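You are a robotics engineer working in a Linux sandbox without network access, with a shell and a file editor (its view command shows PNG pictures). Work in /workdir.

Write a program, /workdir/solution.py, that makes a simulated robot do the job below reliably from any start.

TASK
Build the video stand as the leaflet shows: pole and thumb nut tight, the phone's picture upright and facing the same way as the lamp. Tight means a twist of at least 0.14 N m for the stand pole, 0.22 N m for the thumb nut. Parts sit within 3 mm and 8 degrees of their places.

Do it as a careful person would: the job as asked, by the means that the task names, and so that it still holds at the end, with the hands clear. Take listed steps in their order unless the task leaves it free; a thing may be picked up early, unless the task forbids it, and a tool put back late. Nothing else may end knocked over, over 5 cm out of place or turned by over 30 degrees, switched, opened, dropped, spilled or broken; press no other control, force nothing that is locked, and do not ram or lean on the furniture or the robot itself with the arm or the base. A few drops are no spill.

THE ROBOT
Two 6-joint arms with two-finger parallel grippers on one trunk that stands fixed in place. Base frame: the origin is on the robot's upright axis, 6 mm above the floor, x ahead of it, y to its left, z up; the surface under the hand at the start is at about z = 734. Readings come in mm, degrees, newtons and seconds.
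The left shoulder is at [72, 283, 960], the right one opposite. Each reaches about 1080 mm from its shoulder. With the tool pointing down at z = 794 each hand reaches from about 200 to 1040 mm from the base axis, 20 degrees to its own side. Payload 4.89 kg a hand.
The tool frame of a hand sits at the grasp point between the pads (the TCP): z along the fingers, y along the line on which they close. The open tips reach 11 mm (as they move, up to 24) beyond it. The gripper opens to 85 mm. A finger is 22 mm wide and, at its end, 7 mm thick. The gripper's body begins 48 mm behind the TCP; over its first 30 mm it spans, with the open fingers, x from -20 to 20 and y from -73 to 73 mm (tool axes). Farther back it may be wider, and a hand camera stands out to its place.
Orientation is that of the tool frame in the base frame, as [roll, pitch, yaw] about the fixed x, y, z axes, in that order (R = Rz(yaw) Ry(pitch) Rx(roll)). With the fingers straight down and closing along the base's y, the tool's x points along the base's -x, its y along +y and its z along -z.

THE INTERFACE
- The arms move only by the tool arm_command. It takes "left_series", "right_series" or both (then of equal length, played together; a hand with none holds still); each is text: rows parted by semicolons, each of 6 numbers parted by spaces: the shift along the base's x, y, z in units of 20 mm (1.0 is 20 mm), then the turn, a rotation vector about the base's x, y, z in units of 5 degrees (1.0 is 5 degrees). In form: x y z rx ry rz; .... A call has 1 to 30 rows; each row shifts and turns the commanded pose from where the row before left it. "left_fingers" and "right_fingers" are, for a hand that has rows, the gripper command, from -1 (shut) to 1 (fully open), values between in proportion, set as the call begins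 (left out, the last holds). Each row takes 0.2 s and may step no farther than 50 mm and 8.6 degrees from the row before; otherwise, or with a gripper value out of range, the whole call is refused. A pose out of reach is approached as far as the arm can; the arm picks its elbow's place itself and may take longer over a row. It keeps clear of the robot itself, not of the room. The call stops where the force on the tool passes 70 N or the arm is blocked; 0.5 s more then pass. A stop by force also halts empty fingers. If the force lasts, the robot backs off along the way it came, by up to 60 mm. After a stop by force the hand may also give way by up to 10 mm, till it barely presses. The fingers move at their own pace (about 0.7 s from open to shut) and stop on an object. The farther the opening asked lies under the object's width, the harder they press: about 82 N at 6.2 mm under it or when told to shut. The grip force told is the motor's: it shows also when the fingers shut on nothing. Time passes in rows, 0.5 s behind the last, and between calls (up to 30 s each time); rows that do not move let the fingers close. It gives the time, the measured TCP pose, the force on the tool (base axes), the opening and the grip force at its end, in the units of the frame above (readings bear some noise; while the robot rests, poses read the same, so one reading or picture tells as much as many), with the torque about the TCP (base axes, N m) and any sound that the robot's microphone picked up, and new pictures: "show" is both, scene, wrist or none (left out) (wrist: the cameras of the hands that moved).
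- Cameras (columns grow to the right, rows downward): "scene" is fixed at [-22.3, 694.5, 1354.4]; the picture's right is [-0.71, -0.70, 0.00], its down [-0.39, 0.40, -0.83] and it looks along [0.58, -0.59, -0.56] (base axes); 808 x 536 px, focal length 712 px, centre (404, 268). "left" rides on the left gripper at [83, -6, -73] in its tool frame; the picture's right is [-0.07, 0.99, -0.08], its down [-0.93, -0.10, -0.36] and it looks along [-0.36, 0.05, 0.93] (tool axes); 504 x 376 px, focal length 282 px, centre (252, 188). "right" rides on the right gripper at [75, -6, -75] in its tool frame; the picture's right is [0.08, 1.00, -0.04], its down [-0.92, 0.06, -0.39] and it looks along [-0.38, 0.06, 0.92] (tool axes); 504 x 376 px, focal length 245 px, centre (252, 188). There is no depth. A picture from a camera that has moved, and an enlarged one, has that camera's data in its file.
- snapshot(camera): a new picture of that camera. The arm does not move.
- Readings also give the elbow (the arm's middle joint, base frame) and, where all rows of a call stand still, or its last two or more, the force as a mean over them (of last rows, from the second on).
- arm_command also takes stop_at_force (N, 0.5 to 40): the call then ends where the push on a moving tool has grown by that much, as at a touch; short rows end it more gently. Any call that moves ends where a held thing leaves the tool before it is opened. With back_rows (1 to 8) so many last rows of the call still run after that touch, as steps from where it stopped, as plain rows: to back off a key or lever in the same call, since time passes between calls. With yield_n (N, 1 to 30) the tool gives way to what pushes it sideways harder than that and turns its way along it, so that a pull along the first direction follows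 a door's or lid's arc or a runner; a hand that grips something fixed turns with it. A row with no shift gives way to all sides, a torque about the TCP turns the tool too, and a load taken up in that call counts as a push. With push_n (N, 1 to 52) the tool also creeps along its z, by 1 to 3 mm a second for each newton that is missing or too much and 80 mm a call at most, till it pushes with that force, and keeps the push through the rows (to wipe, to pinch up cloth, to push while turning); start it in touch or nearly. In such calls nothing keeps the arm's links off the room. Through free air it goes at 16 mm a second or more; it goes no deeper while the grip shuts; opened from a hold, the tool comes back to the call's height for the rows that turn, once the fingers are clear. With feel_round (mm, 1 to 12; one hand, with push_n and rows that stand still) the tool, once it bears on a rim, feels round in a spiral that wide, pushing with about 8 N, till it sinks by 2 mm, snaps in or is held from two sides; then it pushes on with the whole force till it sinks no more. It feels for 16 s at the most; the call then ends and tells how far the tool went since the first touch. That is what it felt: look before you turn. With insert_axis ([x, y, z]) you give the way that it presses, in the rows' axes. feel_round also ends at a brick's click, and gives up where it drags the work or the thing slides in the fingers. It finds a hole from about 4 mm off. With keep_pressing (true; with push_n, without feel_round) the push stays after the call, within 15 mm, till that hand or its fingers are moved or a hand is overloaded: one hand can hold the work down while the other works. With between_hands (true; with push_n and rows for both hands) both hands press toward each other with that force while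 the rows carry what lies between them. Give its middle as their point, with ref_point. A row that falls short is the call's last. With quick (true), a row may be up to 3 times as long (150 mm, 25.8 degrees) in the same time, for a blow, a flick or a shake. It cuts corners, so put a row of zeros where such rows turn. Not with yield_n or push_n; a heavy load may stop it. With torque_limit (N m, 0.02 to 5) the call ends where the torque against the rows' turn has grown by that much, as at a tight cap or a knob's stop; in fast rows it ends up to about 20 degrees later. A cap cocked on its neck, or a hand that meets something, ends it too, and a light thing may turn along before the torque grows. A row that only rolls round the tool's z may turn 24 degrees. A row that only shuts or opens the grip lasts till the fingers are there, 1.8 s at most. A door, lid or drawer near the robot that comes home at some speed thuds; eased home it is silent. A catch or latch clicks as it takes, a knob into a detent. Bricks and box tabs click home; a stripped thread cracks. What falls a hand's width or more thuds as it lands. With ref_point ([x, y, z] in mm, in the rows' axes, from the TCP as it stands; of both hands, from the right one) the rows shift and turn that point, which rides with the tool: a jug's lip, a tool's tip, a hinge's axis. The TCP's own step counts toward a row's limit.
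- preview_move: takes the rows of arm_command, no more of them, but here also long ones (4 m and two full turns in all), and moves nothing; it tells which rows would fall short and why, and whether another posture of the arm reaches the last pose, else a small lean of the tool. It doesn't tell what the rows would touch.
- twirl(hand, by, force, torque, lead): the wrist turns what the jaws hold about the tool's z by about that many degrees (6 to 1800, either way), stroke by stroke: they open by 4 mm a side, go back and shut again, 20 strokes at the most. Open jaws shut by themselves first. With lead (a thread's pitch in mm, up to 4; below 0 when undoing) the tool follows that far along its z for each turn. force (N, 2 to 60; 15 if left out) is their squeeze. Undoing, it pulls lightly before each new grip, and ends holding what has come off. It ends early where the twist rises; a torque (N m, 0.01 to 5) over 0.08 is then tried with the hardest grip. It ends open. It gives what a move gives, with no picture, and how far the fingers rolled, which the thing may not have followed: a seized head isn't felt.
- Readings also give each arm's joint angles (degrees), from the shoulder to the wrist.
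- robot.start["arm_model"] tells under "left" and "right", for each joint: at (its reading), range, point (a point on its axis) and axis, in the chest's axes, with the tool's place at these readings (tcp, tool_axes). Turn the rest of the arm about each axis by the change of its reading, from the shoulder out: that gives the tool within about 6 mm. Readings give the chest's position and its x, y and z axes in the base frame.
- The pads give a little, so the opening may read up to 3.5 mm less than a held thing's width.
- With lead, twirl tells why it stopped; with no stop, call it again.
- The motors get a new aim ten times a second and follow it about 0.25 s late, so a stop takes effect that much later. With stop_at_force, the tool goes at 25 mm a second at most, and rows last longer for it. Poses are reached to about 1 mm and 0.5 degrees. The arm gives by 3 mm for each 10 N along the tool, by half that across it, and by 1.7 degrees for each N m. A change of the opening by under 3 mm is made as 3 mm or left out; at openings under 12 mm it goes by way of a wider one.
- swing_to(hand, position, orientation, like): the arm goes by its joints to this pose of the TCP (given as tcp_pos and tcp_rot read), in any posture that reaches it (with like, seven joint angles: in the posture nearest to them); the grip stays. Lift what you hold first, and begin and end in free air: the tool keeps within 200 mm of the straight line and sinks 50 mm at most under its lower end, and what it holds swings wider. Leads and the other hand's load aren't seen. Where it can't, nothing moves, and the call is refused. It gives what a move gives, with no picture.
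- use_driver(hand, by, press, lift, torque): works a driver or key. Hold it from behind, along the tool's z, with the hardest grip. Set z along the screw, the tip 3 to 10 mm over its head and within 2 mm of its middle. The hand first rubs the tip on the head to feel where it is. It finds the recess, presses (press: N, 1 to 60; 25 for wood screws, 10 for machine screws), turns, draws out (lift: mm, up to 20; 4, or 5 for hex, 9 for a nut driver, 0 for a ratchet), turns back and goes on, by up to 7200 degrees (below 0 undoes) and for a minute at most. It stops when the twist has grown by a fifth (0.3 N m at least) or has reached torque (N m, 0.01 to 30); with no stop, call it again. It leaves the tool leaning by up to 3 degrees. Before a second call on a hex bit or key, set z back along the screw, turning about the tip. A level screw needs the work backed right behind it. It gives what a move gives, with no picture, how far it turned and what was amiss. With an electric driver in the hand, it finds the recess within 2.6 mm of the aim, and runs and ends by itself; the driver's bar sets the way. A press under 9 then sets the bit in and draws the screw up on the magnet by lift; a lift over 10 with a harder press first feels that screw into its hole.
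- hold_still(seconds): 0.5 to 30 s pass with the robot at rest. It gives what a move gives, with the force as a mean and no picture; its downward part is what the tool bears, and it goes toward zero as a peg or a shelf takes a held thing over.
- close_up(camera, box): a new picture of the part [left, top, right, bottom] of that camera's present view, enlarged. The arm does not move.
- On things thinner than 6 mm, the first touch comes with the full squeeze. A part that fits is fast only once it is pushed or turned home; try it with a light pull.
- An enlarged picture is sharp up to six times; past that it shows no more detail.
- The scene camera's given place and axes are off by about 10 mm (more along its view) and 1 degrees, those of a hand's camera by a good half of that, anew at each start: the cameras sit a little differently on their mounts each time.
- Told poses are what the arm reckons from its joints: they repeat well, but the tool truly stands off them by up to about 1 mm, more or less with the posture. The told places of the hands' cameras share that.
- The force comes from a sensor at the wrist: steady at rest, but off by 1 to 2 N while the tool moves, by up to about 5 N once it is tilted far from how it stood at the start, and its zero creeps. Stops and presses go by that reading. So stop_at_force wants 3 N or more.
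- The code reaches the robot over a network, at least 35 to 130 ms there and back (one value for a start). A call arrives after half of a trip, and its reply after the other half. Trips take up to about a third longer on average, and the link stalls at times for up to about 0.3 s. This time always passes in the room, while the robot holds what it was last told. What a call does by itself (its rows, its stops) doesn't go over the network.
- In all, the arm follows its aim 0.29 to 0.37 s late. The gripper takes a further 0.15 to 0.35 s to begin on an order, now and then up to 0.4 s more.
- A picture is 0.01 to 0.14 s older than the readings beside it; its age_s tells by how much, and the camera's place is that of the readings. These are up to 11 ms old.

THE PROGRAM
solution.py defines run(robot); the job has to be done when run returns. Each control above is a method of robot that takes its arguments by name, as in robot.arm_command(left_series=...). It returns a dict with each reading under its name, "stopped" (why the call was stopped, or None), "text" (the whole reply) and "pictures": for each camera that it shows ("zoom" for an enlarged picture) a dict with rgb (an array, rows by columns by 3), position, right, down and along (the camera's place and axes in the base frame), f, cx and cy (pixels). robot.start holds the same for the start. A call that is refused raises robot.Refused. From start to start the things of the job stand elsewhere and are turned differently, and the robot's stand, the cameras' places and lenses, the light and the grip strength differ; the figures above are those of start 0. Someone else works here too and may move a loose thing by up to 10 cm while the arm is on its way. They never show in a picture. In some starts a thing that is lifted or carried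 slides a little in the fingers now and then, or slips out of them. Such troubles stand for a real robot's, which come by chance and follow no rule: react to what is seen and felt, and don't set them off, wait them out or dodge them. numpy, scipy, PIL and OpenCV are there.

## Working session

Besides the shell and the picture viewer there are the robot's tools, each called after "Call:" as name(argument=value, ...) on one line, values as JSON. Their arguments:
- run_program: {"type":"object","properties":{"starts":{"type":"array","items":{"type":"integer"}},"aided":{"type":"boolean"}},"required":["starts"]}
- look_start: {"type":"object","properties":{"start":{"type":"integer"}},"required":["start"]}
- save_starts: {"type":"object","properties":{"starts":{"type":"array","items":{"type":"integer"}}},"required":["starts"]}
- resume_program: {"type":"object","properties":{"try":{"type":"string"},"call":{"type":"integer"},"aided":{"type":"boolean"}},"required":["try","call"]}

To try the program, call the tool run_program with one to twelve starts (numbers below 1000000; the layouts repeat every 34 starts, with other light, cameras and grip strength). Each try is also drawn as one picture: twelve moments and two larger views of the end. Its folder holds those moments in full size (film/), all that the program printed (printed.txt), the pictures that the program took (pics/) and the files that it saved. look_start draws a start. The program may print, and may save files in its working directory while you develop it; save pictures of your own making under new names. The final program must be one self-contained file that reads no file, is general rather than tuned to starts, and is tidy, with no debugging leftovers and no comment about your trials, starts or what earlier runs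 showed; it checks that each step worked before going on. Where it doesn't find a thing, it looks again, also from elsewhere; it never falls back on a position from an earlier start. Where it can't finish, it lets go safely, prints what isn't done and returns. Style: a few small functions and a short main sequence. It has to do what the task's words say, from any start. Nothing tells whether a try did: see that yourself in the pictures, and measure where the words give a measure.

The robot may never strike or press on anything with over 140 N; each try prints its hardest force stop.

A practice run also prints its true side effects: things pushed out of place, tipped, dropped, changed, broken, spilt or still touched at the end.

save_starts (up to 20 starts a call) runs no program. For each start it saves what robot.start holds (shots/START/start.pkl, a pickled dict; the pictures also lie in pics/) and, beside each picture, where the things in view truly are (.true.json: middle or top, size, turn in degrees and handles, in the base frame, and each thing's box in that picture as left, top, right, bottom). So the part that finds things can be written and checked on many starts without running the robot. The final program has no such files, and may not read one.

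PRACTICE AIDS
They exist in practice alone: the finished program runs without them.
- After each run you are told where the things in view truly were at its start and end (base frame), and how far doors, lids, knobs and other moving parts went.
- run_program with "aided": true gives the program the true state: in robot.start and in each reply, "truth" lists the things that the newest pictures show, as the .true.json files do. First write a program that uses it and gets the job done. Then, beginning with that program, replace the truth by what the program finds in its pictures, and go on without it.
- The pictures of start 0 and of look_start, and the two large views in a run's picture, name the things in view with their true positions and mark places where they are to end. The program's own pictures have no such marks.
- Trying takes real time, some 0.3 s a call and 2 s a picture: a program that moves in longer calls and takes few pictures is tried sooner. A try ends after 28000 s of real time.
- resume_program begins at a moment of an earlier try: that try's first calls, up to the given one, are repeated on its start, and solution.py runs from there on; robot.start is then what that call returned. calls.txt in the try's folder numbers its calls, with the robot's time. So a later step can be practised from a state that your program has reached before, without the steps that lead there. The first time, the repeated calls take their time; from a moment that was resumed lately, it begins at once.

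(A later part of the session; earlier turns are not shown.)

```bash
cd /workdir; cat src/c_arm.py src/d_vision.py
```

```text
# ---------------------------------------------------------------- the arms

OPEN = 85
LINK_RADIUS = 62
PARKS = (330, 340, 1180), (330, 390, 1340), (640, 400, 1220)
LOST = "left the tool"      # in the reason for a stop
GIVE = 0.3      # how far the arm gives for each newton along the tool


def tip_reach(opening):
    """How far the finger tips reach beyond the TCP; they swing forward as they shut."""
    return np.sqrt(57 ** 2 - (opening / 2 - 5.2) ** 2) - 32.3


@lru_cache(maxsize=None)
def hand_shape(*openings):
    """The room that the hand takes, in the tool frame, as its fingers move between these openings."""
    def finger(opening):
        y, z = opening / 2, tip_reach(opening)
        return [np.r_[box(11, (y, y + 7), (z - 38, z - 3)), box(8, (y, y + 7), (z - 38, z))],
                box(8, (y + 7, y + 14), (z - 38, z - 5)),
                np.r_[box(20, (y + 1, y + 18), (z - 52, z - 36)), box(15, (y + 1, y + 34), (z - 58, z - 42)),
                      box(20, (y / 3, 57 + y / 2), (-90, -66))]]
    links = [np.vstack(corners) for corners in zip(*map(finger, openings))]
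    body = [box(22, 44, (-100, -46)), rod((42, -310), (42, -96))[::4], box((-58, -30), 22, (-122, -76)),
            box((64, 106), 25, (-122, -74)), box((30, 80), 15, (-130, -102))]
    return Shape(*[(DARK, corners) for corners in links + [link * (1, -1, 1) for link in links] + body])


def camera_pose(picture):
    axes = np.array([picture["right"], picture["down"], picture["along"]]).T
    return pose(picture["position"], Rotation.from_matrix(axes).as_rotvec(degrees=True))


class Arm:
    def __init__(self, robot, side):
        start = robot.start
        self.robot, self.side, self.sign = robot, side, 1 if side == "left" else -1
        self.model = {key: np.array(value, float) for key, value in start["arm_model"][side].items()}
        self.chest = pose(start["chest position"])
        self.aim = None             # the commanded pose, from which the next rows count
        self.load = None            # the thing in the fingers
        self.hold = None            # its pose in the tool frame
        self.grip = 0               # the opening at which the fingers met it
        self.source = None          # its pose at that time
        self.first_hold = None      # the same in the tool frame
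        self.barred = []            # poses that are not to be tried again
        self.read(start)
        self.parks = [pose(np.multiply(place, (1, self.sign, 1)), Y * 180) for place in PARKS]
        self.parked_links = [self.links(joints) for joints in map(self.solve, self.parks) if joints is not None]
        self.mount = inv(self.tool) @ camera_pose(start["pictures"][side])
        self.focal = start["pictures"][side]["f"]
        self.mount_error = np.eye(4)
        self.white = None           # the camera's colour cast

    @property
    def hand(self):
        return hand_shape(round(self.opening))

    @property
    def busy(self):
        return self.load is not None

    @property
    def eye(self):
        return (self.tool @ self.mount)[:3, 3]

    @property
    def roll(self):
        """The wrist's angle, counted about the tool's z."""
        return self.joints[6] * np.sign(self.model["axis"][6] @ self.model["tool_axes"][2])

    @property
    def bodies(self):
        """The hand and its load, each with its frame on the tool."""
        return [(self.hand, np.eye(4))] + ([(self.load.shape, inv(self.tool) @ self.load.frame)] if self.load else [])

    def read(self, reply):
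        position, angles, joints, self.force, self.moment, self.opening = (reply[f"{self.side}_{key}"] for key in (
            "tcp_pos", "tcp_rot", "joint angles", "wrist_force", "moment", "opening"))
        self.tool = pose(position, Rotation.from_euler("xyz", angles, degrees=True).as_rotvec(degrees=True))
        self.joints = np.array(joints)
        if self.aim is None or reply["stopped"] or not self.near(self.aim):
            self.aim = self.tool
        if self.load:
            self.load.pose = self.tool @ self.hold
            if self.opening < max(self.grip - 3.7, 0.4 * self.grip) or LOST in str(reply["stopped"]):
                lost, self.load = self.load, None
                raise Setback(f"the {lost.name} slipped out of the fingers")
        return reply

    def near(self, goal):
        return alike(self.tool, goal, 4, 2)

    def avoids(self, goal):
        return any(alike(goal, barred, 45, 12) for barred in self.barred)

    def follow(self, poses, opening=None, **options):
        """Runs the tool through these poses, a row each; tells why it was stopped, if it was."""
        if opening is not None:
            options[f"{self.side}_fingers"] = float(np.clip(2 * opening / OPEN - 1, -1, 1))
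        for first in range(0, len(poses), 30):
            part = poses[first:first + 30]
            rows = [np.r_[(b[:3, 3] - a[:3, 3]) / 20, turn_between(a, b) / 5] for a, b in zip([self.aim] + part, part)]
            series = "; ".join(" ".join(f"{value:.5f}" for value in row) for row in rows)
            self.aim = part[-1]
            reply = self.read(self.robot.arm_command(**{f"{self.side}_series": series}, **options))
            if self.aim is not part[-1] or "push_n" in options:
                self.aim = self.tool
                break
        return reply["stopped"]

    def move(self, goal, step=45, **options):
        return self.follow(line(self.aim, goal, step) + [goal], **options)

    def reach(self, goal, **options):
        """Moves to the goal and, unless stopped, takes up what the joints' play leaves of the way."""
        for _ in range(0 if self.move(goal, **options) else 3):
            left = (goal - self.tool)[:3, 3]
            if alike(self.tool, goal, 10, 3) and norm(left * (1, 1, 0.3)) > 0.35:
                self.move(pose(0.8 * left) @ self.aim)

    def fingers(self, opening):
        return self.follow([self.aim], opening)

    def take(self, part, hold):
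        self.load, self.hold, self.grip, self.source, self.first_hold = part, hold, self.opening, part.pose, hold

    def ease(self):
        """Takes off what is left of a downward push."""
        self.move(pose(Z * GIVE * self.force[2]) @ self.aim)
        self.aim = self.tool

    def forward(self, joints):
        """The tool's pose, and a point on each joint's axis with that axis."""
        frame, points, axes = self.chest, [], []
        for point, axis, angle in zip(self.model["point"], self.model["axis"], joints - self.model["at"]):
            points.append(put(frame, point))
            axes.append(frame[:3, :3] @ axis)
            joint = pose(point, axis * angle)
            joint[:3, 3] -= joint[:3, :3] @ point
            frame = frame @ joint
        tool = frame @ pose(self.model["tcp"])
        tool[:3, :3] = tool[:3, :3] @ self.model["tool_axes"].T
        return tool, np.array(points), np.array(axes)

    def solve(self, goal, seed=None):
        """Joint angles that reach the goal in the arm's usual posture, well within their ranges, or None."""
        joints = np.array(self.model["at"] if seed is None else seed)
        for _ in range(25):
            tool, points, axes = self.forward(joints)
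            error = np.r_[goal[:3, 3] - tool[:3, 3], 300 * cv2.Rodrigues(goal[:3, :3] @ tool[:3, :3].T)[0][:, 0]]
            if norm(error) < 1:
                if seed is None:
                    joints[6] = (joints[6] + 180) % 360 - 180
                low, high = self.model["range"].T
                within = ((joints > low + 7) & (joints < high - 7)) | (low == high)
                return joints if within.all() and 20 < joints[5] < 160 and joints[3] > 15 else None
            jacobian = np.r_[np.cross(axes, tool[:3, 3] - points).T, 300 * axes.T]
            step = np.degrees(np.linalg.solve(jacobian.T @ jacobian + 10 * np.eye(7), jacobian.T @ error))
            joints += step * min(1, 30 / np.abs(step).max())
        return None

    def can_yield(self, other, tool, joints):
        """Whether this arm can be parked clear of the other one in that pose."""
        return any(min(other.hand.gap(put(inv(tool), balls)).min(), cdist(other.links(joints), balls).min() - LINK_RADIUS)
                   > LINK_RADIUS + 18 for balls in self.parked_links)

    def links(self, joints):
        """Centres of balls that cover the arm from the shoulder to the wrist."""
        _, points, axes = self.forward(joints)
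        shoulder, elbow, wrist, knuckle = points[[1, 3, 4, 5]]
        beside = elbow + axes[1] * ((shoulder - elbow) @ axes[1])
        chain = [shoulder, beside, elbow, wrist, knuckle, points[6] + axes[6] * ((knuckle - points[6]) @ axes[6])]
        return np.vstack([np.linspace(a, b, int(norm(b - a) / 45) + 2) for a, b in zip(chain, chain[1:])])


# ---------------------------------------------------------------- seeing

PICTURE = np.array([504, 376])
DIRECTIONS = 8


def ramp(value, low, high):
    return np.clip((value - low) / (high - low), 0, 1)


def graded(shares):
    return (shares * 200 - 100).astype(np.int8)


def colour_cast(image):
    """The colour of grey in a picture: that of its bright pixels, the yellowish ones aside."""
    pixels = image.reshape(-1, 3)[::7] + 1.0
    pixels = pixels[(pixels.sum(1) > np.median(pixels.sum(1)) * 0.8) & (pixels.max(1) < 250)]
    blueness = pixels[:, 2] / pixels.sum(1)
    grey = pixels[blueness > np.percentile(blueness, 60)]
    return np.median(grey / grey.mean(1, keepdims=True), axis=0)


def joined(first, second):
    """Two tiles one above the other, evened out in brightness along their seam."""
    gain = np.sqrt(np.median((first[-1].sum(1) + 1.0) / (second[0].sum(1) + 1.0)))
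    return np.vstack([first / gain, second * gain])


def in_sight(points, eye, bodies):
    """Whether each point is behind none of the bodies, given as (shape, frame)."""
    shown, rays = np.ones(len(points), bool), unit(points - eye)
    for shape, frame in bodies:
        middle = put(frame, shape.middle) - eye
        passing = shown & (middle @ middle - (rays @ middle) ** 2 < shape.radius ** 2)
        if passing.any():
            shown[passing] = ~shape.hides(put(inv(frame), (points - 1.5 * rays)[passing]), put(inv(frame), eye))
    return shown


class View:
    """A hand camera's picture, with the camera's place and both hands as they stood."""

    def __init__(self, arm, picture, image, distance, hands):
        self.arm, self.hands = arm, hands
        self.told, self.focal = camera_pose(picture), picture["f"]
        self.centre = np.array([picture["cx"], picture["cy"]]) - 0.5
        self.image = np.ascontiguousarray((image / arm.white).clip(0, 255).round(), np.uint8)
        self.grain = distance / self.focal      # mm for each pixel
        self.nudge = np.zeros(3)                # what is left of the camera's error in this one picture
        self.blurred = lru_cache(maxsize=2)(partial(cv2.GaussianBlur, self.image, (0, 0)))

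    @property
    def pose(self):
        return self.told @ self.arm.mount_error @ pose(self.nudge)

    @property
    def eye(self):
        return self.pose[:3, 3]

    def project(self, points):
        local = put(inv(self.pose), points)
        return local[..., :2] / np.maximum(local[..., 2:], 1) * self.focal + self.centre

    def frames(self, pixels):
        return ((pixels > 2) & (pixels < np.array(self.image.shape[1::-1]) - 3)).all(-1)

    def shows(self, points, others):
        """Whether the points are in the picture and not behind a hand or one of the other things."""
        bodies = self.hands + [(thing.shape, thing.frame) for thing in others]
        return self.frames(self.project(points)) & in_sight(points, self.eye, bodies)

    @cached_property
    def clear(self):
        """The pixels that the hands leave free."""
        rows, columns = np.mgrid[4:self.image.shape[0]:8, 4:self.image.shape[1]:8]
        rays = np.c_[(np.c_[columns.ravel(), rows.ravel()] - self.centre) / self.focal, np.ones(rows.size)]
        free = self.shows(put(self.pose, rays * self.grain * self.focal), []).reshape(rows.shape)
        return cv2.resize(cv2.erode(free.astype(np.uint8), np.ones((3, 3))), self.image.shape[1::-1]) > 0

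    @cached_property
    def colours(self):
        """For each of the parts' colours, how well each pixel has it, from -100 to 100."""
        hue, saturation, value = cv2.split(cv2.cvtColor(self.blurred(0.8) + np.float32(4), cv2.COLOR_RGB2HSV))
        value = value / np.percentile(value[::4, ::4], 85)

        def tint(middle, spread, least):
            off = np.abs((hue - middle + 180) % 360 - 180)
            return ramp(off, spread + 4, spread) * ramp(saturation, least - 0.06, least + 0.04) * ramp(value, 0.08, 0.16)
        tints = [tint(220, 20, 0.45), tint(-3, 19, 0.5), tint(44, 21, 0.4), tint(155, 40, 0.25)]
        plain = 1 - np.max(tints, axis=0)
        beige = tint(45, 35, 0.11) * ramp(value, 0.3, 0.45) * plain
        return np.stack([*map(graded, (ramp(value, 0.68, 0.48) * plain, ramp(value, 0.35, 0.55) * plain, beige, *tints))])

    @cached_property
    def evidence(self):
        """The colour maps and, after them, a map for each direction of how near an edge is; 0 where a hand is."""
        image = self.blurred(max(0.8, 0.5 / self.grain))
        slope_x, slope_y = (cv2.Sobel(image, cv2.CV_32F, *order, scale=0.25) for order in ((1, 0), (0, 1)))
        scale, width = max(1, 0.6 / self.grain) / (image.mean(2) + 40), 2 * round(1.5 / self.grain) + 1
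        maps = list(self.colours)
        for angle in np.arange(DIRECTIONS) * np.pi / DIRECTIONS:
            slope = cv2.addWeighted(slope_x, np.cos(angle), slope_y, np.sin(angle), 0)
            power = np.einsum("ijk,ijk->ij", slope, slope)
            aligned = power / (np.einsum("ijk,ijk->ij", slope_x, slope_x) + np.einsum("ijk,ijk->ij", slope_y, slope_y) + 1)
            strength = aligned ** 3 * power / (power + (0.2 / scale) ** 2)
            maps.append(graded(cv2.blur(cv2.dilate(strength, np.ones((width, width))), (width, width))))
        return np.stack(maps) * self.clear

    def sample(self, layers, pixels):
        columns, rows = np.moveaxis(pixels.round().astype(int), -1, 0)
        _, height, width = self.evidence.shape
        return self.evidence[layers, rows.clip(0, height - 1), columns.clip(0, width - 1)] * self.frames(pixels)

    def unexplained(self, colour, points, others):
        """Whether each point shows the colour where none of the other things would give it."""
        known = np.zeros(self.image.shape[:2], np.uint8)
        for thing in filter(self.covers, others):
            for own, hull in zip(thing.shape.colours, thing.shape.hulls):
                if own in (colour, ANY):
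                    corners = self.project(put(thing.frame, hull.points)).clip(-1e4, 1e4).round().astype(np.int32)
                    cv2.fillConvexPoly(known, cv2.convexHull(corners), 1)
        pixels = self.project(points)
        known = ndimage.map_coordinates(cv2.dilate(known, np.ones((7, 7))), pixels.T[::-1], order=0)
        return (self.sample(colour, pixels) > 0) & (known == 0)

    def agreement(self, thing, places, origin):
        """A quick score for the thing, shifted from the origin to each of the places."""
        eye, shifts = put(inv(thing.frame), self.eye), (self.project(places) - self.project(origin))[:, None]
        (edges, across, _), (skin, colours) = thing.shape.seen_edges(eye, 110), thing.shape.seen_skin(eye, 70)
        pixels = self.project(put(thing.frame, edges))
        right, down = (self.project(put(thing.frame, edges + across)) - pixels).T
        directions = ANY + np.round(np.arctan2(down, right) / np.pi * DIRECTIONS).astype(int) % DIRECTIONS
        return sum(self.sample(layers, at + shifts).sum(1) / max(1, len(layers))
                   for layers, at in [(directions, pixels), (colours, self.project(put(thing.frame, skin)))])

    def has(self, colours, pixels):
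        """How well each pixel has its colour, from 0 to 1."""
        columns, rows = np.moveaxis(pixels.round().astype(int), -1, 0)
        _, height, width = self.colours.shape
        return self.colours[colours % ANY, rows.clip(0, height - 1), columns.clip(0, width - 1)] / 200 + 0.5

    def nearest_edges(self, points, across, colours, reach):
        """For points on a model's edges: how far off the pictured edge is, and how much it counts."""
        reach = max(reach, 3 * self.grain)
        steps, stride = np.linspace(-reach, reach, 25), reach / 12 / self.grain
        pixels = self.project(points[:, None] + across[:, None] * steps[:, None]).astype(np.float32)
        profile = cv2.remap(self.blurred(max(0.7, round(0.6 * stride, 1))), pixels, None, cv2.INTER_CUBIC,
                            borderMode=cv2.BORDER_REPLICATE).astype(float)
        slope = norm(profile[:, 2:] - profile[:, :-2], axis=2) / min(1, stride)
        before, here, after = slope[:, :-2], slope[:, 1:-1], slope[:, 2:]
        contrast = (here / (profile[:, 2:-2].mean(2) + 40)) ** 2
        weights = ((here >= before) & (here > after)) * contrast / (contrast + 0.06)
        weights *= np.exp(-(1.5 * steps[2:-2] / reach) ** 2)
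        aside = unit(pixels[:, -1:] - pixels[:, :1]) * (2 + stride)
        within, beyond = (self.has(colours[:, None], pixels[:, 2:-2] + way * aside) for way in (-1, 1))
        weights *= np.where(colours[:, None] == ANY, 0.7, (0.1 + 0.9 * within) * (1 - 0.7 * beyond * (colours[:, None] != PALE)))
        best = np.arange(len(points)), weights.argmax(1)
        between = np.clip(0.5 * (before - after)[best] / ((before - 2 * here + after)[best] - 1e-6), -1, 1)
        return steps[best[1] + 2] + between * reach / 12, weights[best]

    def outline(self, thing, others, reach):
        """The thing's edge points that show here and the way across each, with what nearest_edges tells about them."""
        points, across, colours = thing.shape.seen_edges(put(inv(thing.frame), self.eye), 700)
        points, across = put(thing.frame, points), across @ thing.pose[:3, :3].T
        shown = self.shows(points, [other for other in others if other.name != thing.name])
        if not shown.any():
            return np.zeros((0, 3)), np.zeros((0, 3)), np.zeros(0), np.zeros(0)
        return (points[shown], across[shown], *self.nearest_edges(points[shown], across[shown], colours[shown], reach))

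    def covers(self, thing):
        """The share of the thing that lies within the picture."""
        return self.frames(self.project(put(thing.frame, thinned(thing.shape.cloud, 80)))).mean()


def fit(groups, views, others, reaches, calibrate=False, level=(), locked=0 * Z):
    """Moves each group of things as one until their edges lie on the pictured ones, in ever finer rounds.

    The first thing of a group counts most; if it is among the level ones, the group keeps its tilt. The first group
    doesn't turn about the locked axis. With calibrate, the cameras' mounts and the size of the very first thing are
    found as well. Gives each group's likeness.
    """
    arms = list(dict.fromkeys(view.arm for view in views))
    sizes = [6] * len(groups) + [3] * len(views) + [6] * len(arms) + [1]
    keys = [id(item) for item in (*groups, *views, *arms)] + ["size"]
    slots = dict(zip(keys, np.split(np.arange(sum(sizes)), np.cumsum(sizes))))

    def motion(points, across, pivot):
        return np.c_[across, np.radians(np.cross(points - pivot, across))]

    for reach in reaches:
        blocks, offsets, weights = [np.zeros((0, sum(sizes)))], [[]], [[]]
        for view, group in product(views, groups):
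            for thing in filter(view.covers, group):
                points, across, offset, weight = view.outline(thing, others, reach)
                block, axes = np.zeros((len(points), sum(sizes))), view.pose[:3, :3]
                block[:, slots[id(group)]] = motion(points, across, group[0].middle)
                block[:, slots[id(view)]] = -across @ axes
                if calibrate:
                    block[:, slots[id(view.arm)]] = -motion(points, across, view.eye) @ np.kron(np.eye(2), axes)
                    block[:, -1] = (thing is groups[0][0]) * (across * (points - thing.pose[:3, 3])).sum(1) / 300
                blocks.append(block)
                offsets.append(offset)
                weights.append(weight * (1 if thing is group[0] else 0.15))
        stiffness, pull = np.full(sum(sizes), 0.02), np.zeros(sum(sizes))
        for view in views:
            stiffness[slots[id(view)]], pull[slots[id(view)]] = 8, -8 * view.nudge
        for group in groups:
            stiffness[slots[id(group)][3:5]] += 1e6 * (group[0] in level)
        stiffness = np.diag(stiffness)
        stiffness[3:6, 3:6] += 1e6 * np.outer(locked, locked)
        step = robust_step(np.vstack(blocks), np.concatenate(offsets), np.concatenate(weights), stiffness, pull, reach)
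        for group in groups:
            (shift, turn), pivot = step[slots[id(group)]].reshape(2, 3), group[0].middle
            for thing in group:
                thing.pose = pose(shift) @ turned(thing.pose, turn, pivot)
        for view in views:
            view.nudge = view.nudge + step[slots[id(view)]]
        for arm in arms:
            arm.mount_error = arm.mount_error @ pose(*step[slots[id(arm)]].reshape(2, 3))
        groups[0][0].size *= 1 + step[-1] / 300
    scores = [likeness(group, views, others) for group in groups]
    for view in views:
        view.nudge = np.zeros(3)
    return scores


def robust_step(jacobian, offsets, weights, stiffness, pull, reach):
    """Damped least squares that pays less and less heed to stray offsets."""
    step = np.zeros(len(stiffness))
    for spread in (0.8, 0.5, 0.3, 0.25, 0.25):
        weighted = jacobian.T * weights / (1 + ((offsets - jacobian @ step) / (spread * reach)) ** 2) ** 2
        step = np.linalg.solve(weighted @ jacobian + stiffness, weighted @ offsets + pull)
    return step


def likeness(group, views, others):
    """How well the pictures bear out the poses of these things, by their edges and colours, from 0 to 1."""
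    edges, colours = [], []
    for thing, view in product(group, views):
        if view.covers(thing):
            edges += list(view.outline(thing, others, 1.5)[3] / thing.kind.crispness)
            points, expected = thing.shape.seen_skin(put(inv(thing.frame), view.eye), 300)
            points = put(thing.frame, points)
            shown = view.shows(points, [other for other in others if other.name != thing.name])
            colours += list(view.has(expected[shown], view.project(points[shown])))
    return np.mean(edges) * np.mean(colours) if min(len(edges), len(colours)) > 15 else 0.0


def coloured(colour, views, grid):
    """Which points of the grid have the colour from most sides."""
    points = grid.reshape(-1, 3)
    left = np.arange(len(points))
    agree, differ = np.zeros((2, len(points)), np.int8)
    for view in views:
        votes = view.sample(colour, view.project(points[left]))
        agree[left] += votes > 0
        differ[left] += votes < 0
        left = left[differ[left] <= len(views) / 3]
    return ((agree >= 2) & (agree >= 1.5 * differ + 1)).reshape(grid.shape[:3])


def blobs(colour, views, grid, chosen, others):
    """Clumps of the chosen points whose colour the known things don't account for, largest first."""
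    fresh = np.zeros(chosen.shape, np.int8)
    fresh[chosen] = sum(view.unexplained(colour, grid[chosen], others).astype(int) for view in views)
    labels, points = ndimage.label(fresh >= 2)[0][fresh >= 2], grid[fresh >= 2]
    return sorted((points[labels == label] for label in np.unique(labels)), key=len, reverse=True)


def guesses(thing, tilt, views, places):
    """The thing at rest in this tilt, turned and placed in the two ways that match the pictures best, with scores."""
    anchor, middle, ranked = thing.shape.hulls[0].points.mean(0), places.mean(0), []
    upright = tilt[0] % 180 == 0 and tilt[1] == 0
    for yaw in range(0, thing.kind.symmetry if upright else 360, 5 if thing.shape.radius > 65 else ROUND):
        attitude = pose(turn=Z * yaw) @ pose(turn=(*tilt, 0))
        height = -put(attitude, thing.shape.corners - anchor)[:, 2].min() * thing.size * Z
        guess = replace(thing, pose=pose(middle + height) @ attitude @ pose(-anchor * thing.size))
        score = sum(view.agreement(guess, places + height, middle + height) for view in views) + np.zeros(len(places))
        ranked.append((score.max(), replace(thing, pose=pose(places[score.argmax()] - middle) @ guess.pose)))
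    return best_first(ranked)[:2]
```

```bash
cd /workdir; cat src/e_bench.py src/f_search.py
```

```text
# ---------------------------------------------------------------- moving about and looking

TABLE_ABOUT = 734
DETOURS = (0, 0), (0, 50), (60, 0), (0, 110), (130, 0), (0, 190), (70, 140), (0, 280), (180, 180)     # back and up
MARGIN = 25             # the room that a hand keeps on its way, where it can
CAMERA_SLANT = 25       # between a camera's axis and its tool's


def vantages(arm, target, bearings, slants, distances):
    """Tool poses from which the camera looks at the target along a bearing, slanted from the plumb line."""
    camera = arm.mount @ arm.mount_error
    for distance, slant, bearing, side in product(distances, slants, bearings, (1, -1)):
        tool = pose(turn=Z * (bearing + 90 - 90 * side)) @ pose(turn=Y * (180 + CAMERA_SLANT - side * slant))
        yield pose(target - put(tool @ camera, distance * Z)) @ tool


class Space:
    """The free room among the table, some things and, if given, the other arm."""

    def __init__(self, bench, things, other=None):
        self.bench = bench
        bodies = [(thing.shape, thing.frame) for thing in things] + ([(other.hand, other.tool)] if other else [])
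        points = np.vstack([put(frame, shape.cloud) for shape, frame in bodies])
        self.points = points[bench.height(points) > 1]
        self.tree = KDTree(self.points)
        self.balls = other.links(other.joints) if other else np.zeros((1, 3))

    def beside(self, shape, frame):
        """The least gap between a body and anything that stands on the table."""
        near = self.points[self.tree.query_ball_point(put(frame, shape.middle), shape.radius + 30)]
        return min(shape.gap(put(inv(frame), near)).min(initial=99), shape.gap(put(inv(frame), self.balls)).min() - LINK_RADIUS)

    def under(self, shape, frame):
        return self.bench.height(put(frame, shape.corners)).min()

    def round_hand(self, arm, tool):
        return min(gap(shape, tool @ frame) for shape, frame in arm.bodies for gap in (self.beside, self.under))

    def round_links(self, arm, joints):
        """The least gap round the arm's links, which also keep to the robot's front and the board's surroundings."""
        balls = arm.links(joints)
        gaps = [self.tree.query(balls, distance_upper_bound=200)[0], self.bench.height(balls),
                cdist(balls, self.balls).min(1) - LINK_RADIUS,
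                np.maximum(norm(balls[:, :2], axis=1) - 110, balls[:, 2] - arm.chest[2, 3] - 60)]
        if self.bench.board.pose is not None:
            local = put(inv(self.bench.board.pose), balls)
            gaps += [BOARD_HALF[0] + 380 - np.abs(local[:, 0]), BOARD_HALF[1] + 350 - local[:, 1]]
        return np.min(gaps) - LINK_RADIUS


class Bench:
    """The robot and what it knows of the things before it."""

    def __init__(self, robot):
        self.robot = robot
        self.arms = [Arm(robot, "left"), Arm(robot, "right")]
        self.board, self.leaflet, self.parts = Thing("work board", BOARD), Thing("leaflet", LEAFLET), kit()

    def other(self, arm):
        return self.arms[arm is self.arms[0]]

    def things(self, *but):
        """The things whose places are known."""
        return [thing for thing in (self.board, self.leaflet, *self.parts) if thing.pose is not None and thing not in but]

    def stand(self, first):
        """All that is built so far, beginning with this part of it."""
        return [first] + [part for part in self.parts if part.fitted and part is not first]

    def height(self, points):
        """How high each point is over the board or the table."""
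        if self.board.pose is None:
            return points[..., 2] - TABLE_ABOUT - BOARD_TOP
        local = put(inv(self.board.frame), points)
        return (local[..., 2] - BOARD_TOP * (np.abs(local[..., :2]) < BOARD_HALF - 0.5).all(-1)) * self.board.size

    def ground(self, points):
        """The places on the board or the table right under the points."""
        return points - self.height(points)[..., None] * Z

    def route(self, arm, goal, other=None, margin=MARGIN, at_goal=1):
        """Poses that take the hand round whatever is in the way to the goal, if it has so much room there, or None."""
        end = arm.solve(goal)
        if end is None or arm.avoids(goal):
            return None
        space = Space(self, self.things(arm.load), other)
        ends = [(tool, space.round_hand(arm, tool)) for tool in (arm.aim, goal)]
        if ends[1][1] < at_goal or space.round_links(arm, end) < 15:
            return None

        def wanted(tool):
            return min(margin, *(room - 2 + max(0, norm((tool - at)[:3, 3]) - 80) / 5 for at, room in ends))

        def free(stations, least=-np.inf):
            return all(space.round_hand(arm, tool) >= max(least, wanted(tool))
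                       for a, b in pairwise(stations) for tool in line(a, b, 25))

        def ways_out(tool, joints):
            outs = [pose(Z * up) @ tool @ pose(-Z * back) for back, up in DETOURS]
            return [(rank, out, arm.solve(out, joints) if rank else joints) for rank, out in enumerate(outs) if free([tool, out])]
        pairs = sorted(product(ways_out(arm.aim, arm.joints), ways_out(goal, end)), key=lambda pair: pair[0][0] + pair[1][0])
        for least, ((_, rise, first), (_, sink, last)) in product((12, 2), pairs):
            if first is not None and last is not None:
                swing = np.linspace(first, last, int(np.abs(last - first).max() / 3) + 2)
                stations = [rise, *(arm.forward(joints)[0] for joints in swing[1:-1]), sink]
                if all(space.round_links(arm, joints) > 15 for joints in swing[:0:-3]) and free([rise] + stations, least):
                    return line(arm.aim, rise) + in_rows(stations) + line(sink, goal)
        return None

    def travel(self, arm, goals, margin=MARGIN, at_goal=0.6 * MARGIN):
        """Takes the hand to the first of the goals that it can get to, coming back from the others; an idle arm makes way."""
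        other = self.other(arm)
        for goal in goals:
            route_past = partial(self.route, arm, goal, margin=margin, at_goal=at_goal)
            route = route_past(other)
            if not route and not other.busy and route_past(None):
                route = first_of(self.park(other, [place]) and route_past(other) for place in other.parks)
            if route:
                start = arm.aim
                arm.follow(route)
                self.settle()
                if arm.near(goal):
                    return True
                arm.barred.append(goal)
                got = np.argmin([norm((tool - arm.tool)[:3, 3]) + 5 * norm(turn_between(tool, arm.tool)) for tool in route])
                arm.follow([tool for a, b in pairwise([arm.aim, *route[:got][::-1], start, start]) for tool in line(a, b)])
        return False

    def go(self, arm, goal):
        arrives = partial(self.travel, arm, [goal], at_goal=1)
        if not (arrives(MARGIN) or arrives(MARGIN / 3) or self.park(arm) and arrives(MARGIN)):
            self.get_clear(arm)
            if not arrives(MARGIN / 3):
                arm.barred.append(goal)
                raise Setback(f"the {arm.side} hand found no way to its goal")

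    def get_clear(self, arm):
        """Feels its way up into free air, sideways first if something is above the hand or its load."""
        space = Space(self, self.things(arm.load), self.other(arm))

        def way(shift):
            return [pose(shift) @ arm.aim, pose(shift + 100 * Z) @ arm.aim]

        def worth(shift):
            rooms = [space.round_hand(arm, tool) for a, b in pairwise([arm.aim, *way(shift)]) for tool in line(a, b, 15)]
            return min(15, *rooms) + np.clip(rooms, 0, 25).mean() / 10 - norm(shift) / 100
        shifts = [put(pose(turn=Z * bearing), X * length) for length in (50, 100, 160) for bearing in range(0, 360, 30)]
        for tool in way(max([0 * X, *shifts], key=worth)):
            if arm.move(tool, step=5, stop_at_force=6):
                break

    def set_fingers(self, arm, opening):
        """Sets the empty hand's opening, rising first where it lacks the room."""
        if abs(opening - arm.opening) > 2:
            if Space(self, self.things(), self.other(arm)).beside(hand_shape(opening), arm.tool) < 2:
                self.park(arm)
            arm.fingers(opening)

    def park(self, arm, places=None):
        route = first_of(self.route(arm, place, self.other(arm)) for place in places or arm.parks)
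        if route and not arm.near(route[-1]):
            arm.follow(route + route[-1:])
        return bool(route)

    def settle(self):
        reply = self.robot.hold_still(seconds=0.5)
        for arm in self.arms:
            arm.read(reply)

    def picture(self, arm, centre, half):
        corners = np.r_[centre - half, centre + half].clip(0, np.tile(PICTURE, 2))
        return self.robot.close_up(camera=arm.side, box=corners.tolist())["pictures"]["zoom"]

    def wide_view(self, arm, distance):
        """All that the camera sees, in four enlarged tiles."""
        tiles = [[self.picture(arm, PICTURE * (x, y) / 4, PICTURE / 4) for y in (1, 3)] for x in (1, 3)]
        image = joined(*(joined(upper["rgb"], lower["rgb"]).swapaxes(0, 1) for upper, lower in tiles)).swapaxes(0, 1)
        if arm.white is None:
            arm.white = colour_cast(image)
        return View(arm, tiles[0][0], image, distance, [(each.hand, each.tool) for each in self.arms])

    def close_view(self, arm, target, span):
        """An enlarged picture of so many mm round the target."""
        local = put(inv(arm.tool @ arm.mount @ arm.mount_error), target)
        half = np.clip(span / local[2] * arm.focal / PICTURE[1], 1 / 6, 1) * PICTURE / 2
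        picture = self.picture(arm, np.clip(local[:2] / local[2] * arm.focal + PICTURE / 2, half, PICTURE - half), half)
        return View(arm, picture, picture["rgb"], local[2], [(each.hand, each.tool) for each in self.arms])


# ---------------------------------------------------------------- finding things

LIKELY = 0.25       # the least likeness at which a thing counts as seen
SURE = 0.38         # the likeness from which no better pose is sought
WORK_AREA = (-480, -220), (480, 290)
ROUNDS = (8, 6, 4, 3, 2, 1.5)


def find_board(bench):
    """A first pose of the board, from the beige that the cameras see from high up; gives the views that this took."""
    xs, ys = np.mgrid[100:1000:3, -600:600:3]
    plane, views = np.dstack([xs, ys, np.full(xs.shape, TABLE_ABOUT + BOARD_TOP)]), []
    for ahead, aside in (580, 180), (430, 220), (700, 300):
        for arm in bench.arms:
            target = np.array([ahead, aside * arm.sign, TABLE_ABOUT])
            bench.travel(arm, vantages(arm, target, (0,), (5, 15), (560, 500, 450)))
            views.append(bench.wide_view(arm, 500))
        beige = sum(view.sample(BEIGE, view.project(plane)).astype(int) for view in views) > 0
        labels = ndimage.label(ndimage.binary_opening(beige, iterations=3))[0]
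        sizes = np.bincount(labels[labels > 0], minlength=1)
        centre, sides, yaw = cv2.minAreaRect(plane[sizes[labels] > sizes.max() / 5][:, :2].astype(np.float32))
        if np.allclose(sorted(sides, reverse=True), 2 * BOARD_HALF, rtol=0.2):
            yaw = (yaw + 90 * (sides[0] < sides[1])) % 180 - 180
            bench.board.pose, bench.board.size = pose((*centre, TABLE_ABOUT), Z * yaw), max(sides) / 2 / BOARD_HALF[0]
            return views
    raise Setback("the work board is nowhere to be seen")


def sweep(bench, bearings):
    """Wide views of each half of the board and the table round it."""
    views = []
    for arm in bench.arms:
        bench.park(bench.other(arm))
        target, distance = put(bench.board.pose, np.array([-200 * arm.sign, 15, 0])), 1.5 * arm.focal
        for bearing in np.multiply(bearings, -arm.sign) + heading(bench.board.pose) + 90:
            if bench.travel(arm, vantages(arm, target, (bearing,), (27, 18, 9), (distance, distance + 50))):
                views.append(bench.wide_view(arm, distance))
    return views


def calibrate(bench, views):
    """Finds the board, the size of the set and how the cameras truly sit on the hands."""
    outline = replace(bench.board, kind=BOARD_OUTLINE)
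    fit([[outline]], views, [], (30, 24, 18, 12, 8), calibrate=True)
    bench.board = replace(outline, kind=BOARD)
    fit([[bench.board]], views, [], (8, 6, 6, 4, 4, 3, 2, 1.5), calibrate=True)
    for part in bench.parts:
        part.size = bench.board.size


def grid_over(bench, low, high):
    """Points over a stretch of the table, given by two corners in the board's frame."""
    points = np.moveaxis(np.mgrid[low[0]:high[0]:3, low[1]:high[1]:3, 0:1], 0, -1)
    return bench.ground(put(bench.board.pose, points)) + np.arange(3, 72, 3)[:, None] * Z


def flipped(thing, turn):
    return replace(thing, pose=turned(thing.pose, thing.pose[:3, :3] @ turn, thing.middle))


def settled(bench, views, guess):
    """The guess fitted to the pictures, in its tilt unless another is clearly better, with its likeness."""
    kept, free, others = replace(guess), replace(guess), bench.things()
    return best_first([(fit([[kept]], views, others, ROUNDS, level=[kept])[0], kept),
                       (fit([[free]], views, others, ROUNDS[:3] + ROUNDS)[0] - 0.04, free)])[0]


def bettered(settle, score, thing):
    """A poor match, settled anew from poses round about it, since what has fallen may lean anyhow."""
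    best = score, thing
    for angle in (25, 42, 16) if score < SURE else ():
        axes, last = (X, Y, Z, -X, -Y, -Z), best[1]
        guessed = [flipped(last, turn) for turn in (*np.multiply(axes, angle), *thing.kind.twins)]
        guessed += [replace(last, pose=last.pose @ pose(12 * axis)) for axis in axes]
        best = best_first([best, *map(settle, guessed)])[0]
    return best if best[0] > max(score, LIKELY) + 0.05 else (score, thing)


def rough_match(bench, thing, blob, views):
    """The quick score of the thing in the blob, with the best guesses at its pose and the views that show it."""
    middle = blob.mean(0)
    views = [view for view in views if view.shows(middle[None], [])[0]]
    views = sorted(views, key=lambda view: norm(view.eye - middle) / view.focal)[:5]
    places = thinned(np.unique(bench.ground(blob).round(), axis=0), 500)
    ranked = best_first(guess for tilt in thing.kind.rests for guess in guesses(thing, tilt, views, places))
    return ranked[0][0] / (len(views) + 1), [guess for score, guess in ranked[:4] if score > 0], views


def match(bench, views, guess):
    """The guess fitted to the views, with its likeness; that is less if it floats or is sunk in."""
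    score, thing = settled(bench, views, guess)
    return score * (1 - 0.3 * ramp(abs(bench.height(put(thing.frame, thing.shape.corners)).min()), 4, 10)), thing


def search(bench, wanted, views, grid):
    """Gives a pose to each missing one of the wanted things that the views show, from the largest to the smallest."""
    wanted = [thing for thing in wanted if thing.pose is None]
    chosen = {colour: coloured(colour, views, grid) for colour in {thing.shape.colours[0] for thing in wanted}}
    for thing in sorted(wanted, key=lambda thing: -thing.shape.radius):
        colour, length = thing.shape.colours[0], extent(thing.shape.hulls[0].points)
        large = [blob for blob in blobs(colour, views, grid, chosen[colour], bench.things()) if extent(blob) > 0.35 * length]
        rough = best_first(rough_match(bench, thing, blob, views) for blob in large[:12])
        if found := [(*match(bench, near, guess), near) for _, guessed, near in rough[:3] for guess in guessed]:
            score, best, near = best_first(found)[0]
            score, best = bettered(partial(match, bench, near), score, best)
            thing.pose = best.pose if score > LIKELY else None


def survey(bench):
    """Finds the board, the leaflet and the parts, looking again from elsewhere while any is missing."""
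    views = find_board(bench) + sweep(bench, (0, 90, 180, -90))
    calibrate(bench, views)
    for bearings in (), (45, -45), (135, -135):
        views += sweep(bench, bearings) if bearings else []
        search(bench, [bench.leaflet], views, grid_over(bench, (-100, 170), (300, 380)))
        search(bench, bench.parts, views, grid_over(bench, *WORK_AREA))
        if all(thing.pose is not None for thing in (bench.leaflet, *bench.parts)):
            break
    fit([[thing] for thing in bench.things(bench.leaflet)], views, bench.things(), (3, 2, 1.5), True, level=bench.parts)


def go_and_see(bench, arm, points, eyes, slants, distance, share=0.55):
    """Takes the hand's camera to where it sees that share of the points, from another side than those eyes do."""
    middle, other = points.mean(0), bench.other(arm)
    bodies = [(thing.shape, thing.frame) for thing in bench.things()
              if thing.shape.gap(put(inv(thing.frame), points)).max() > 1] + [(other.hand, other.tool)]

    def good(tool):
        eye = (tool @ arm.mount)[:3, 3]
        return (all(45 < angle_between(eye - middle, taken - middle) < 140 for taken in eyes)
                and in_sight(points, eye, bodies).mean() > share)
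    bearings = np.multiply((-45, -15, -75, 15, -105, 45, -135, 90, 135, 180), arm.sign)
    bench.set_fingers(arm, OPEN)
    return bench.travel(arm, filter(good, vantages(arm, middle, bearings, slants, (distance, distance + 90))))


def close_views(bench, thing):
    """Two enlarged views of the thing from different sides, by the nearer hand if it can."""
    views, points, radius = [], put(thing.frame, thinned(thing.shape.cloud, 60)), thing.shape.radius
    for arm in sorted(bench.arms, key=lambda arm: -arm.sign * thing.middle[1]):
        while len(views) < 2 and not arm.busy and go_and_see(
                bench, arm, points, [view.eye for view in views], (50, 30), 170 + radius):
            views.append(bench.close_view(arm, thing.middle, 2 * radius + 40))
    return views


def phone_marks(bench, phone, views):
    """How well the phone's faces bear out its pose.

    Its picture has a warm sky over dark hills, and its green back has two lenses in an upper corner.
    """
    def warmth(xs, side, z):
        points, seen = put(phone.frame, np.array([(x, 4.3 * side, z) for x in xs])), []
        for view in views:
            if unit(view.eye - phone.middle) @ phone.pose[:3, 1] * side > 0.2:
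                columns, rows = view.project(points[view.shows(points, bench.things(bench.parts[-1]))]).round().astype(int).T
                seen += [(red - green) / (red + green) for red, green, _ in view.blurred(0.8)[rows, columns] + 10.0]
        return np.mean(seen) if seen else np.nan
    sky, hills = (warmth((-52, -36, 36, 52), -1, z) for z in (50, 14))
    lenses, blank, back = warmth((-52, -36), 1, 50), warmth((-15, 36, 52), 1, 50), warmth((-40, 0, 40), 1, 32)
    return np.nansum([sky, sky - hills, -back, lenses - blank, 0.03 * phone.pose[2, 2]])


def sight(bench, thing, least):
    """Measures the thing's pose from near by and gives the views; where it isn't there, its place is forgotten."""
    views = close_views(bench, thing)
    settle = partial(settled, bench, views)
    score, best = bettered(settle, *best_first(settle(flipped(thing, turn)) for turn in (0 * Z, *thing.kind.twins))[0])
    if thing.kind is PHONE:
        best = max((flipped(best, axis * 180) for axis in (0 * Z, Z, X, Y)), key=lambda way: phone_marks(bench, way, views))
    thing.pose = best.pose if score > least else None
    return views


def locate(bench, thing):
    """Sights the thing; where it is no longer in its place, searches for it from ever new sides and on its seat.

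    The diffuser's ends look alike: where it has toppled, the lower one is that which is nearer to where it stood.
    """
    last = bench.board.pose if thing.pose is None else thing.pose
    for attempt in range(7):
        if attempt == 2 and thing.parent and thing.parent.fitted:
            thing.pose = pose(Z * 3) @ thing.seats()[0]
        if thing.pose is None:
            search(bench, [thing], sweep(bench, np.array([0, 100, -100]) + 25 * attempt), grid_over(bench, *WORK_AREA))
        views = [] if thing.pose is None else sight(bench, thing, LIKELY - 0.01 * attempt)
        if thing.pose is not None:
            if thing.kind is DIFFUSER and abs(thing.pose[2, 2]) < 0.7:
                thing.pose = min(thing.pose, flipped(thing, X * 180).pose, key=lambda way: norm((way - last)[:2, 3]))
            return views
        for view in views:
            view.arm.barred.append(view.told @ inv(view.arm.mount))
    raise Setback(f"the {thing.name} is nowhere to be seen")


def locate_tower(bench, tower):
    """Finds which way parts that are plugged into one another lean; the lowest comes first."""
    for part in tower:
        part.pose, part.fitted = part.seats()[0], False
    views, pivot = close_views(bench, tower[len(tower) // 2]), tower[0].pose[:3, 3]
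    tilts = [put(pose(turn=Z * bearing), X * angle) for angle in (6, 14, 22) for bearing in range(0, 360, 30)]
    guessed = [[replace(part, pose=turned(part.pose, tilt, pivot)) for part in tower] for tilt in tilts]
    for part, seen in zip(tower, max(guessed, key=lambda group: fit([group], views, bench.things(*tower) + group, ROUNDS))):
        part.pose = seen.pose


def locate_bar(bench, bar):
    """Measures the stand's place and turn by its bar; tells whether that is still about where it was."""
    views, axle = close_views(bench, bar), bar.pose[:3, 3]
    spin = max(range(-80, 81, 2), key=lambda spin: sum(
        view.agreement(replace(bar, pose=turned(bar.pose, Z * spin, axle)), axle[None], axle) for view in views) - abs(spin) / 20)
    for part in bench.stand(bar):
        part.pose = turned(part.pose, Z * spin, axle)
    return fit([bench.stand(bar)], views, bench.things(), ROUNDS, level=[bar])[0] > LIKELY


def locate_stand(bench):
    """Measures where the foot is by now, with all that is fitted to it."""
    foot, pole, bar, *_ = bench.parts
    if bar.fitted and locate_bar(bench, bar):
        return
    locate(bench, foot)
    for part in bench.stand(foot)[:0:-1]:
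        part.pose = pose((pole.seats()[0] - pole.pose)[:3, 3]) @ part.pose
    if bar.fitted:
        locate_bar(bench, bar)
```

```bash
cd /workdir; cat src/g_plan.py
```

```text
# ---------------------------------------------------------------- choosing a grip

APPROACH = 35       # the straight last stretch to a grip, and the first one away from it
MEETING = 500, 0, 1060      # where one hand passes a part to the other


@dataclass
class Plan:
    arm: Arm
    hold: np.ndarray        # the part's pose in the tool frame
    target: np.ndarray      # the pose that the part is to get
    grip: Grip
    width: float
    cost: float

    @property
    def opening(self):
        return wide_enough(self.width)


def wide_enough(width):
    return min(round(width) + 10, OPEN)


def lean(tool):
    return angle_between(tool[:3, 2], -Z)


def holds(part, target, most_lean):
    """The ways to hold the part both as it lies and at the target, as (cost, grip, hold); the plainest first."""
    found = []
    for rank, grip in enumerate(part.kind.grips):
        for yaw, flip, pitch, depth in product(grip.yaws, (-90, 90), range(0, 360, 15), grip.depths):
            tool = (pose(np.multiply(grip.point, part.size), X * grip.roll) @ pose(turn=Z * (yaw + flip))
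                    @ pose(turn=Y * pitch) @ pose(Z * (depth * part.size - tip_reach(grip.width * part.size))))
            taking, leaving = lean(part.pose @ tool), lean(target @ tool)
            if taking < 70 and leaving < most_lean and (abs(tool[1, 2]) > 0.99 or not grip.flush):
                cost = (taking / 30) ** 2 + (leaving / 30) ** 2 + leaving / 30 + 0.5 * rank + 0.7 * grip.depths.index(depth)
                found.append((cost + 4 * abs((part.pose @ tool)[2, 1]), grip, inv(tool)))
    return sorted(found, key=lambda item: item[0])


def strain(space, arm, hand, tool, lift):
    """The cost of working at this pose: it grows as the room shrinks and the arm twists, and is infinite where it can't."""
    stations = [tool, tool @ pose(-Z * APPROACH / 2), tool @ pose(-Z * APPROACH), pose(Z * lift) @ tool]
    room = space.beside(hand, tool) if space.under(hand, tool) > 0.8 else 0
    joints = arm.solve(tool) if room > 1 else None
    if joints is None or space.round_links(arm, joints) < 18:
        return np.inf
    room = min(room, *(space.beside(hand, station) for station in stations[1:]))
    for station in stations[2:]:
        there = arm.solve(station, joints) if room > 1 and not arm.avoids(station) else None
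        if there is None or not space.bench.other(arm).can_yield(arm, station, there):
            return np.inf
    return 12 / min(room, 12) - 1 + (joints[6] / 150) ** 4 + ((joints[5] - 90) / 60) ** 4 + ramp(-arm.sign * tool[1, 3], -100, 300)


def plans(bench, part, targets, most_lean, start=None):
    """The ways for one hand to take the part from the start to one of the targets, all tilted alike; the best first."""
    space, found, known = Space(bench, bench.things(part)), [], {}
    part = part if start is None else replace(part, pose=start)

    def cost_at(arm, width, tool):
        key = arm.side, width, tuple((tool * (30, 30, 30, 1)).round().ravel())
        if key not in known:
            known[key] = strain(space, arm, hand_shape(round(width), wide_enough(width)), tool, part.kind.depth + 15)
        return known[key]
    for plain, grip, hold in holds(part, targets[0], most_lean):
        while found and found[0].cost <= plain:
            yield found.pop(0)
        width = grip.width * part.size
        if hand_shape(round(width) + 4).gap(put(hold, part.shape.cloud * part.size)).min() < 0:
            continue
        for arm, target in product(bench.arms, targets):
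            cost = plain + cost_at(arm, width, part.pose @ inv(hold))
            if cost < np.inf:
                cost += cost_at(arm, width, target @ inv(hold))
            if cost < np.inf:
                found.append(Plan(arm, hold, target, grip, width, cost + norm(turn_between(part.pose, target)) / 900))
        found.sort(key=lambda plan: plan.cost)
    yield from found


def direct_plan(bench, part, seats, start=None):
    """The best way to take the part straight to a seat, or None; what has a thread is held along its axis."""
    return next(plans(bench, part, seats, 3 if part.kind.torque else 50, start), None)


def free_places(bench, part, attitude):
    """Poses for the part, tilted as given, at a few roomy places on the board."""
    places = put(bench.board.frame, np.mgrid[-280:281:20, -100:101:20, BOARD_TOP:BOARD_TOP + 1].reshape(3, -1).T)
    room = KDTree(Space(bench, bench.things()).points[:, :2]).query(places[:, :2])[0] - part.shape.radius
    worth = room.clip(max=50) - norm(places[:, :2] - (540, part.middle[1] / 2), axis=1) / 12
    chosen = []
    for place in places[np.argsort(-worth)]:
        if len(chosen) < 3 and all(norm(place - other) > 80 for other in chosen):
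            chosen.append(place)
    corners = put(attitude, part.shape.corners * part.size)
    underside = np.r_[corners[:, :2].mean(0), corners[:, 2].min()]
    return [pose(place, Z * turn) @ pose(-underside) @ attitude for place in chosen for turn in range(0, 360, 45)]


def moving_plan(bench, part, attitude):
    """A way to set the part down at a roomy place, tilted as given and turned otherwise than it is, or None."""
    targets = [place for place in free_places(bench, part, attitude) if norm(turn_between(part.pose, place)) > 60]
    return next(plans(bench, part, targets, 70), None)


def staging_plan(bench, part, seats, attitude):
    """A way to set the part down, tilted as given, where it can then be taken straight to a seat, or None."""
    ways = islice(plans(bench, part, free_places(bench, part, attitude), 70), 60)
    firsts = {id(plan.target): plan for plan in reversed(list(ways))}
    return next((plan for plan in sorted(firsts.values(), key=lambda plan: plan.cost)[:6]
                 if direct_plan(bench, part, seats, plan.target)), None)


def share_part(first, second):
    """Whether two hands can hold the part together, and either can come or go meanwhile."""
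    a, b = (hand_shape(round(plan.width), plan.opening) for plan in (first, second))
    between = first.hold @ inv(second.hold)
    return first.arm is not second.arm and between[2, 2] < 0.3 and all(
        a.gap(put(pose(Z * leaving) @ between @ pose(-Z * coming), b.cloud)).min() > 4
        for leaving, coming in [(0, 0), (APPROACH, 0), (0, APPROACH)])


def relay_plans(bench, part, seats):
    """A way for one hand to hold the part out, and one for the other to take it from there to a seat, or None."""
    takings = islice(plans(bench, part, [part.pose], 50), 40)
    leavings = [plan for seat in seats[:2] for plan in islice(plans(bench, part, [seat], 3 if part.kind.torque else 20, seat), 20)]
    space = Space(bench, bench.things(part))
    for first, second in sorted(product(takings, leavings), key=lambda pair: pair[0].cost + pair[1].cost):
        if share_part(first, second):
            a, b = first.hold[2, :3], second.hold[2, :3]
            even = Rotation.align_vectors([Y * first.arm.sign, -Z], [b - a, a + b + 1e-3])[0].as_rotvec(degrees=True)
            for roll in 0, -25, 25:
                meeting = pose(MEETING, Y * roll) @ pose(turn=even) @ pose(-part.shape.middle)
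                if all(strain(space, plan.arm, hand_shape(plan.opening), meeting @ inv(plan.hold) @ pose(-Z * back), 0) < 7
                       for plan in (first, second) for back in (0, APPROACH)):
                    return replace(first, target=meeting), second
    return None


def free_shifts(bench, part):
    """The shifts by which the part can slide, clear of other things and of the table's edges; into the most room first."""
    space, points = Space(bench, bench.things(part)), put(part.frame, thinned(part.shape.cloud, 80))
    from_above, corners = KDTree(space.points[:, :2]), put(part.frame, part.shape.corners)
    heightened = Shape((ANY, np.r_[corners, corners + 10 * Z]))

    def room(shift):
        inside = BOARD_HALF + (40, 15) - np.abs(put(inv(bench.board.frame), part.middle + shift)[:2] - (0, 35))
        return np.array([*inside, *(gap(heightened, pose(shift)) for gap in (space.beside, space.under))])

    def cost(shift):
        drop = (bench.height(points + shift) - bench.height(points)).max()
        return 2 * drop + norm(shift) / 10 - from_above.query((points + shift)[:, :2])[0].clip(max=70).mean()
    least = room(0 * X).clip(max=0) - 1
    bearings = heading(bench.board.pose) + np.arange(0, 360, 18)
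    shifts = [put(pose(turn=Z * bearing), X * length) for length in (30, 60, 90) for bearing in bearings]
    return sorted((shift for shift in shifts if all((room(shift * k / 6) > least).all() for k in range(6, 0, -1))), key=cost)


def pushes(part, shift, slants, aside):
    """Tool poses with the shut tips just behind the part, aside from its middle by that share of its half width.

    There are none where the tips would only graze it.
    """
    course = pose(part.middle, Z * np.degrees(np.arctan2(shift[1], shift[0])))
    (along, across, up), corners = put(inv(course) @ part.frame, part.shape.cloud).T, hand_shape(0).corners
    lane, level = np.interp(aside, (-1, 1), (across.min(), across.max())), up.min() + np.clip(0.45 * np.ptp(up), 3, 5)
    met, rear = (along[np.abs(across - lane) < within].min() for within in (7, 12))
    for gap, slant, bearing, roll in product((14, 10), slants, range(0, 360, 30), range(0, 360, 90)):
        if met < 0.4 * along.min() and (slant or not roll):
            attitude = pose(turn=Z * bearing) @ pose(turn=Y * (180 - slant)) @ pose(turn=Z * roll)
            tips = put(attitude, corners[corners[:, 2] > 0])
            yield course @ pose((rear - gap, lane, level) - tips[tips[:, 2] < tips[:, 2].min() + 0.5].mean(0)) @ attitude


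def shoving_plan(bench, part):
    """A way to push the part into more room, at its middle if there is room behind that, as (arm, tool, shift), or None."""
    hand, everything, space = hand_shape(0), Space(bench, bench.things()), Space(bench, bench.things(part))
    for slants, aside, shift in product(((0,), (25, 45, 60)), (0, 0.6, -0.6, 1, -1), free_shifts(bench, part)):
        for tool in pushes(part, shift, slants, aside):
            if all(space.beside(hand, pose(shift * k / 6) @ tool) > 2 for k in range(7)):
                for arm in bench.arms:
                    if strain(everything, arm, hand, tool, 0) + strain(space, arm, hand, pose(shift) @ tool, 0) < 16:
                        return arm, tool, shift
    return None


def roomiest(bench, bar):
    """The bar's seats that leave the most room over the loose parts, with its front towards the robot if it may be."""
    loose = [(KDTree(put(thing.frame, thing.shape.cloud)[:, :2]), min(thing.shape.radius / 30, 2))
             for thing in bench.things(bench.board, bar) if not thing.fitted]
    outline = np.r_[bar.shape.cloud, CRADLE.shape.cloud + (*BAR_SOCKETS[2], 0)][::9] * bar.size

    def crowding(seat):
        return norm(turn_between(seat, bench.board.pose)) / 300 + sum(
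            weight * ramp(tree.query(put(seat, outline)[:, :2])[0].min(), 60, 0) ** 2 for tree, weight in loose)
    return sorted(bar.seats(), key=crowding)[:2]
```

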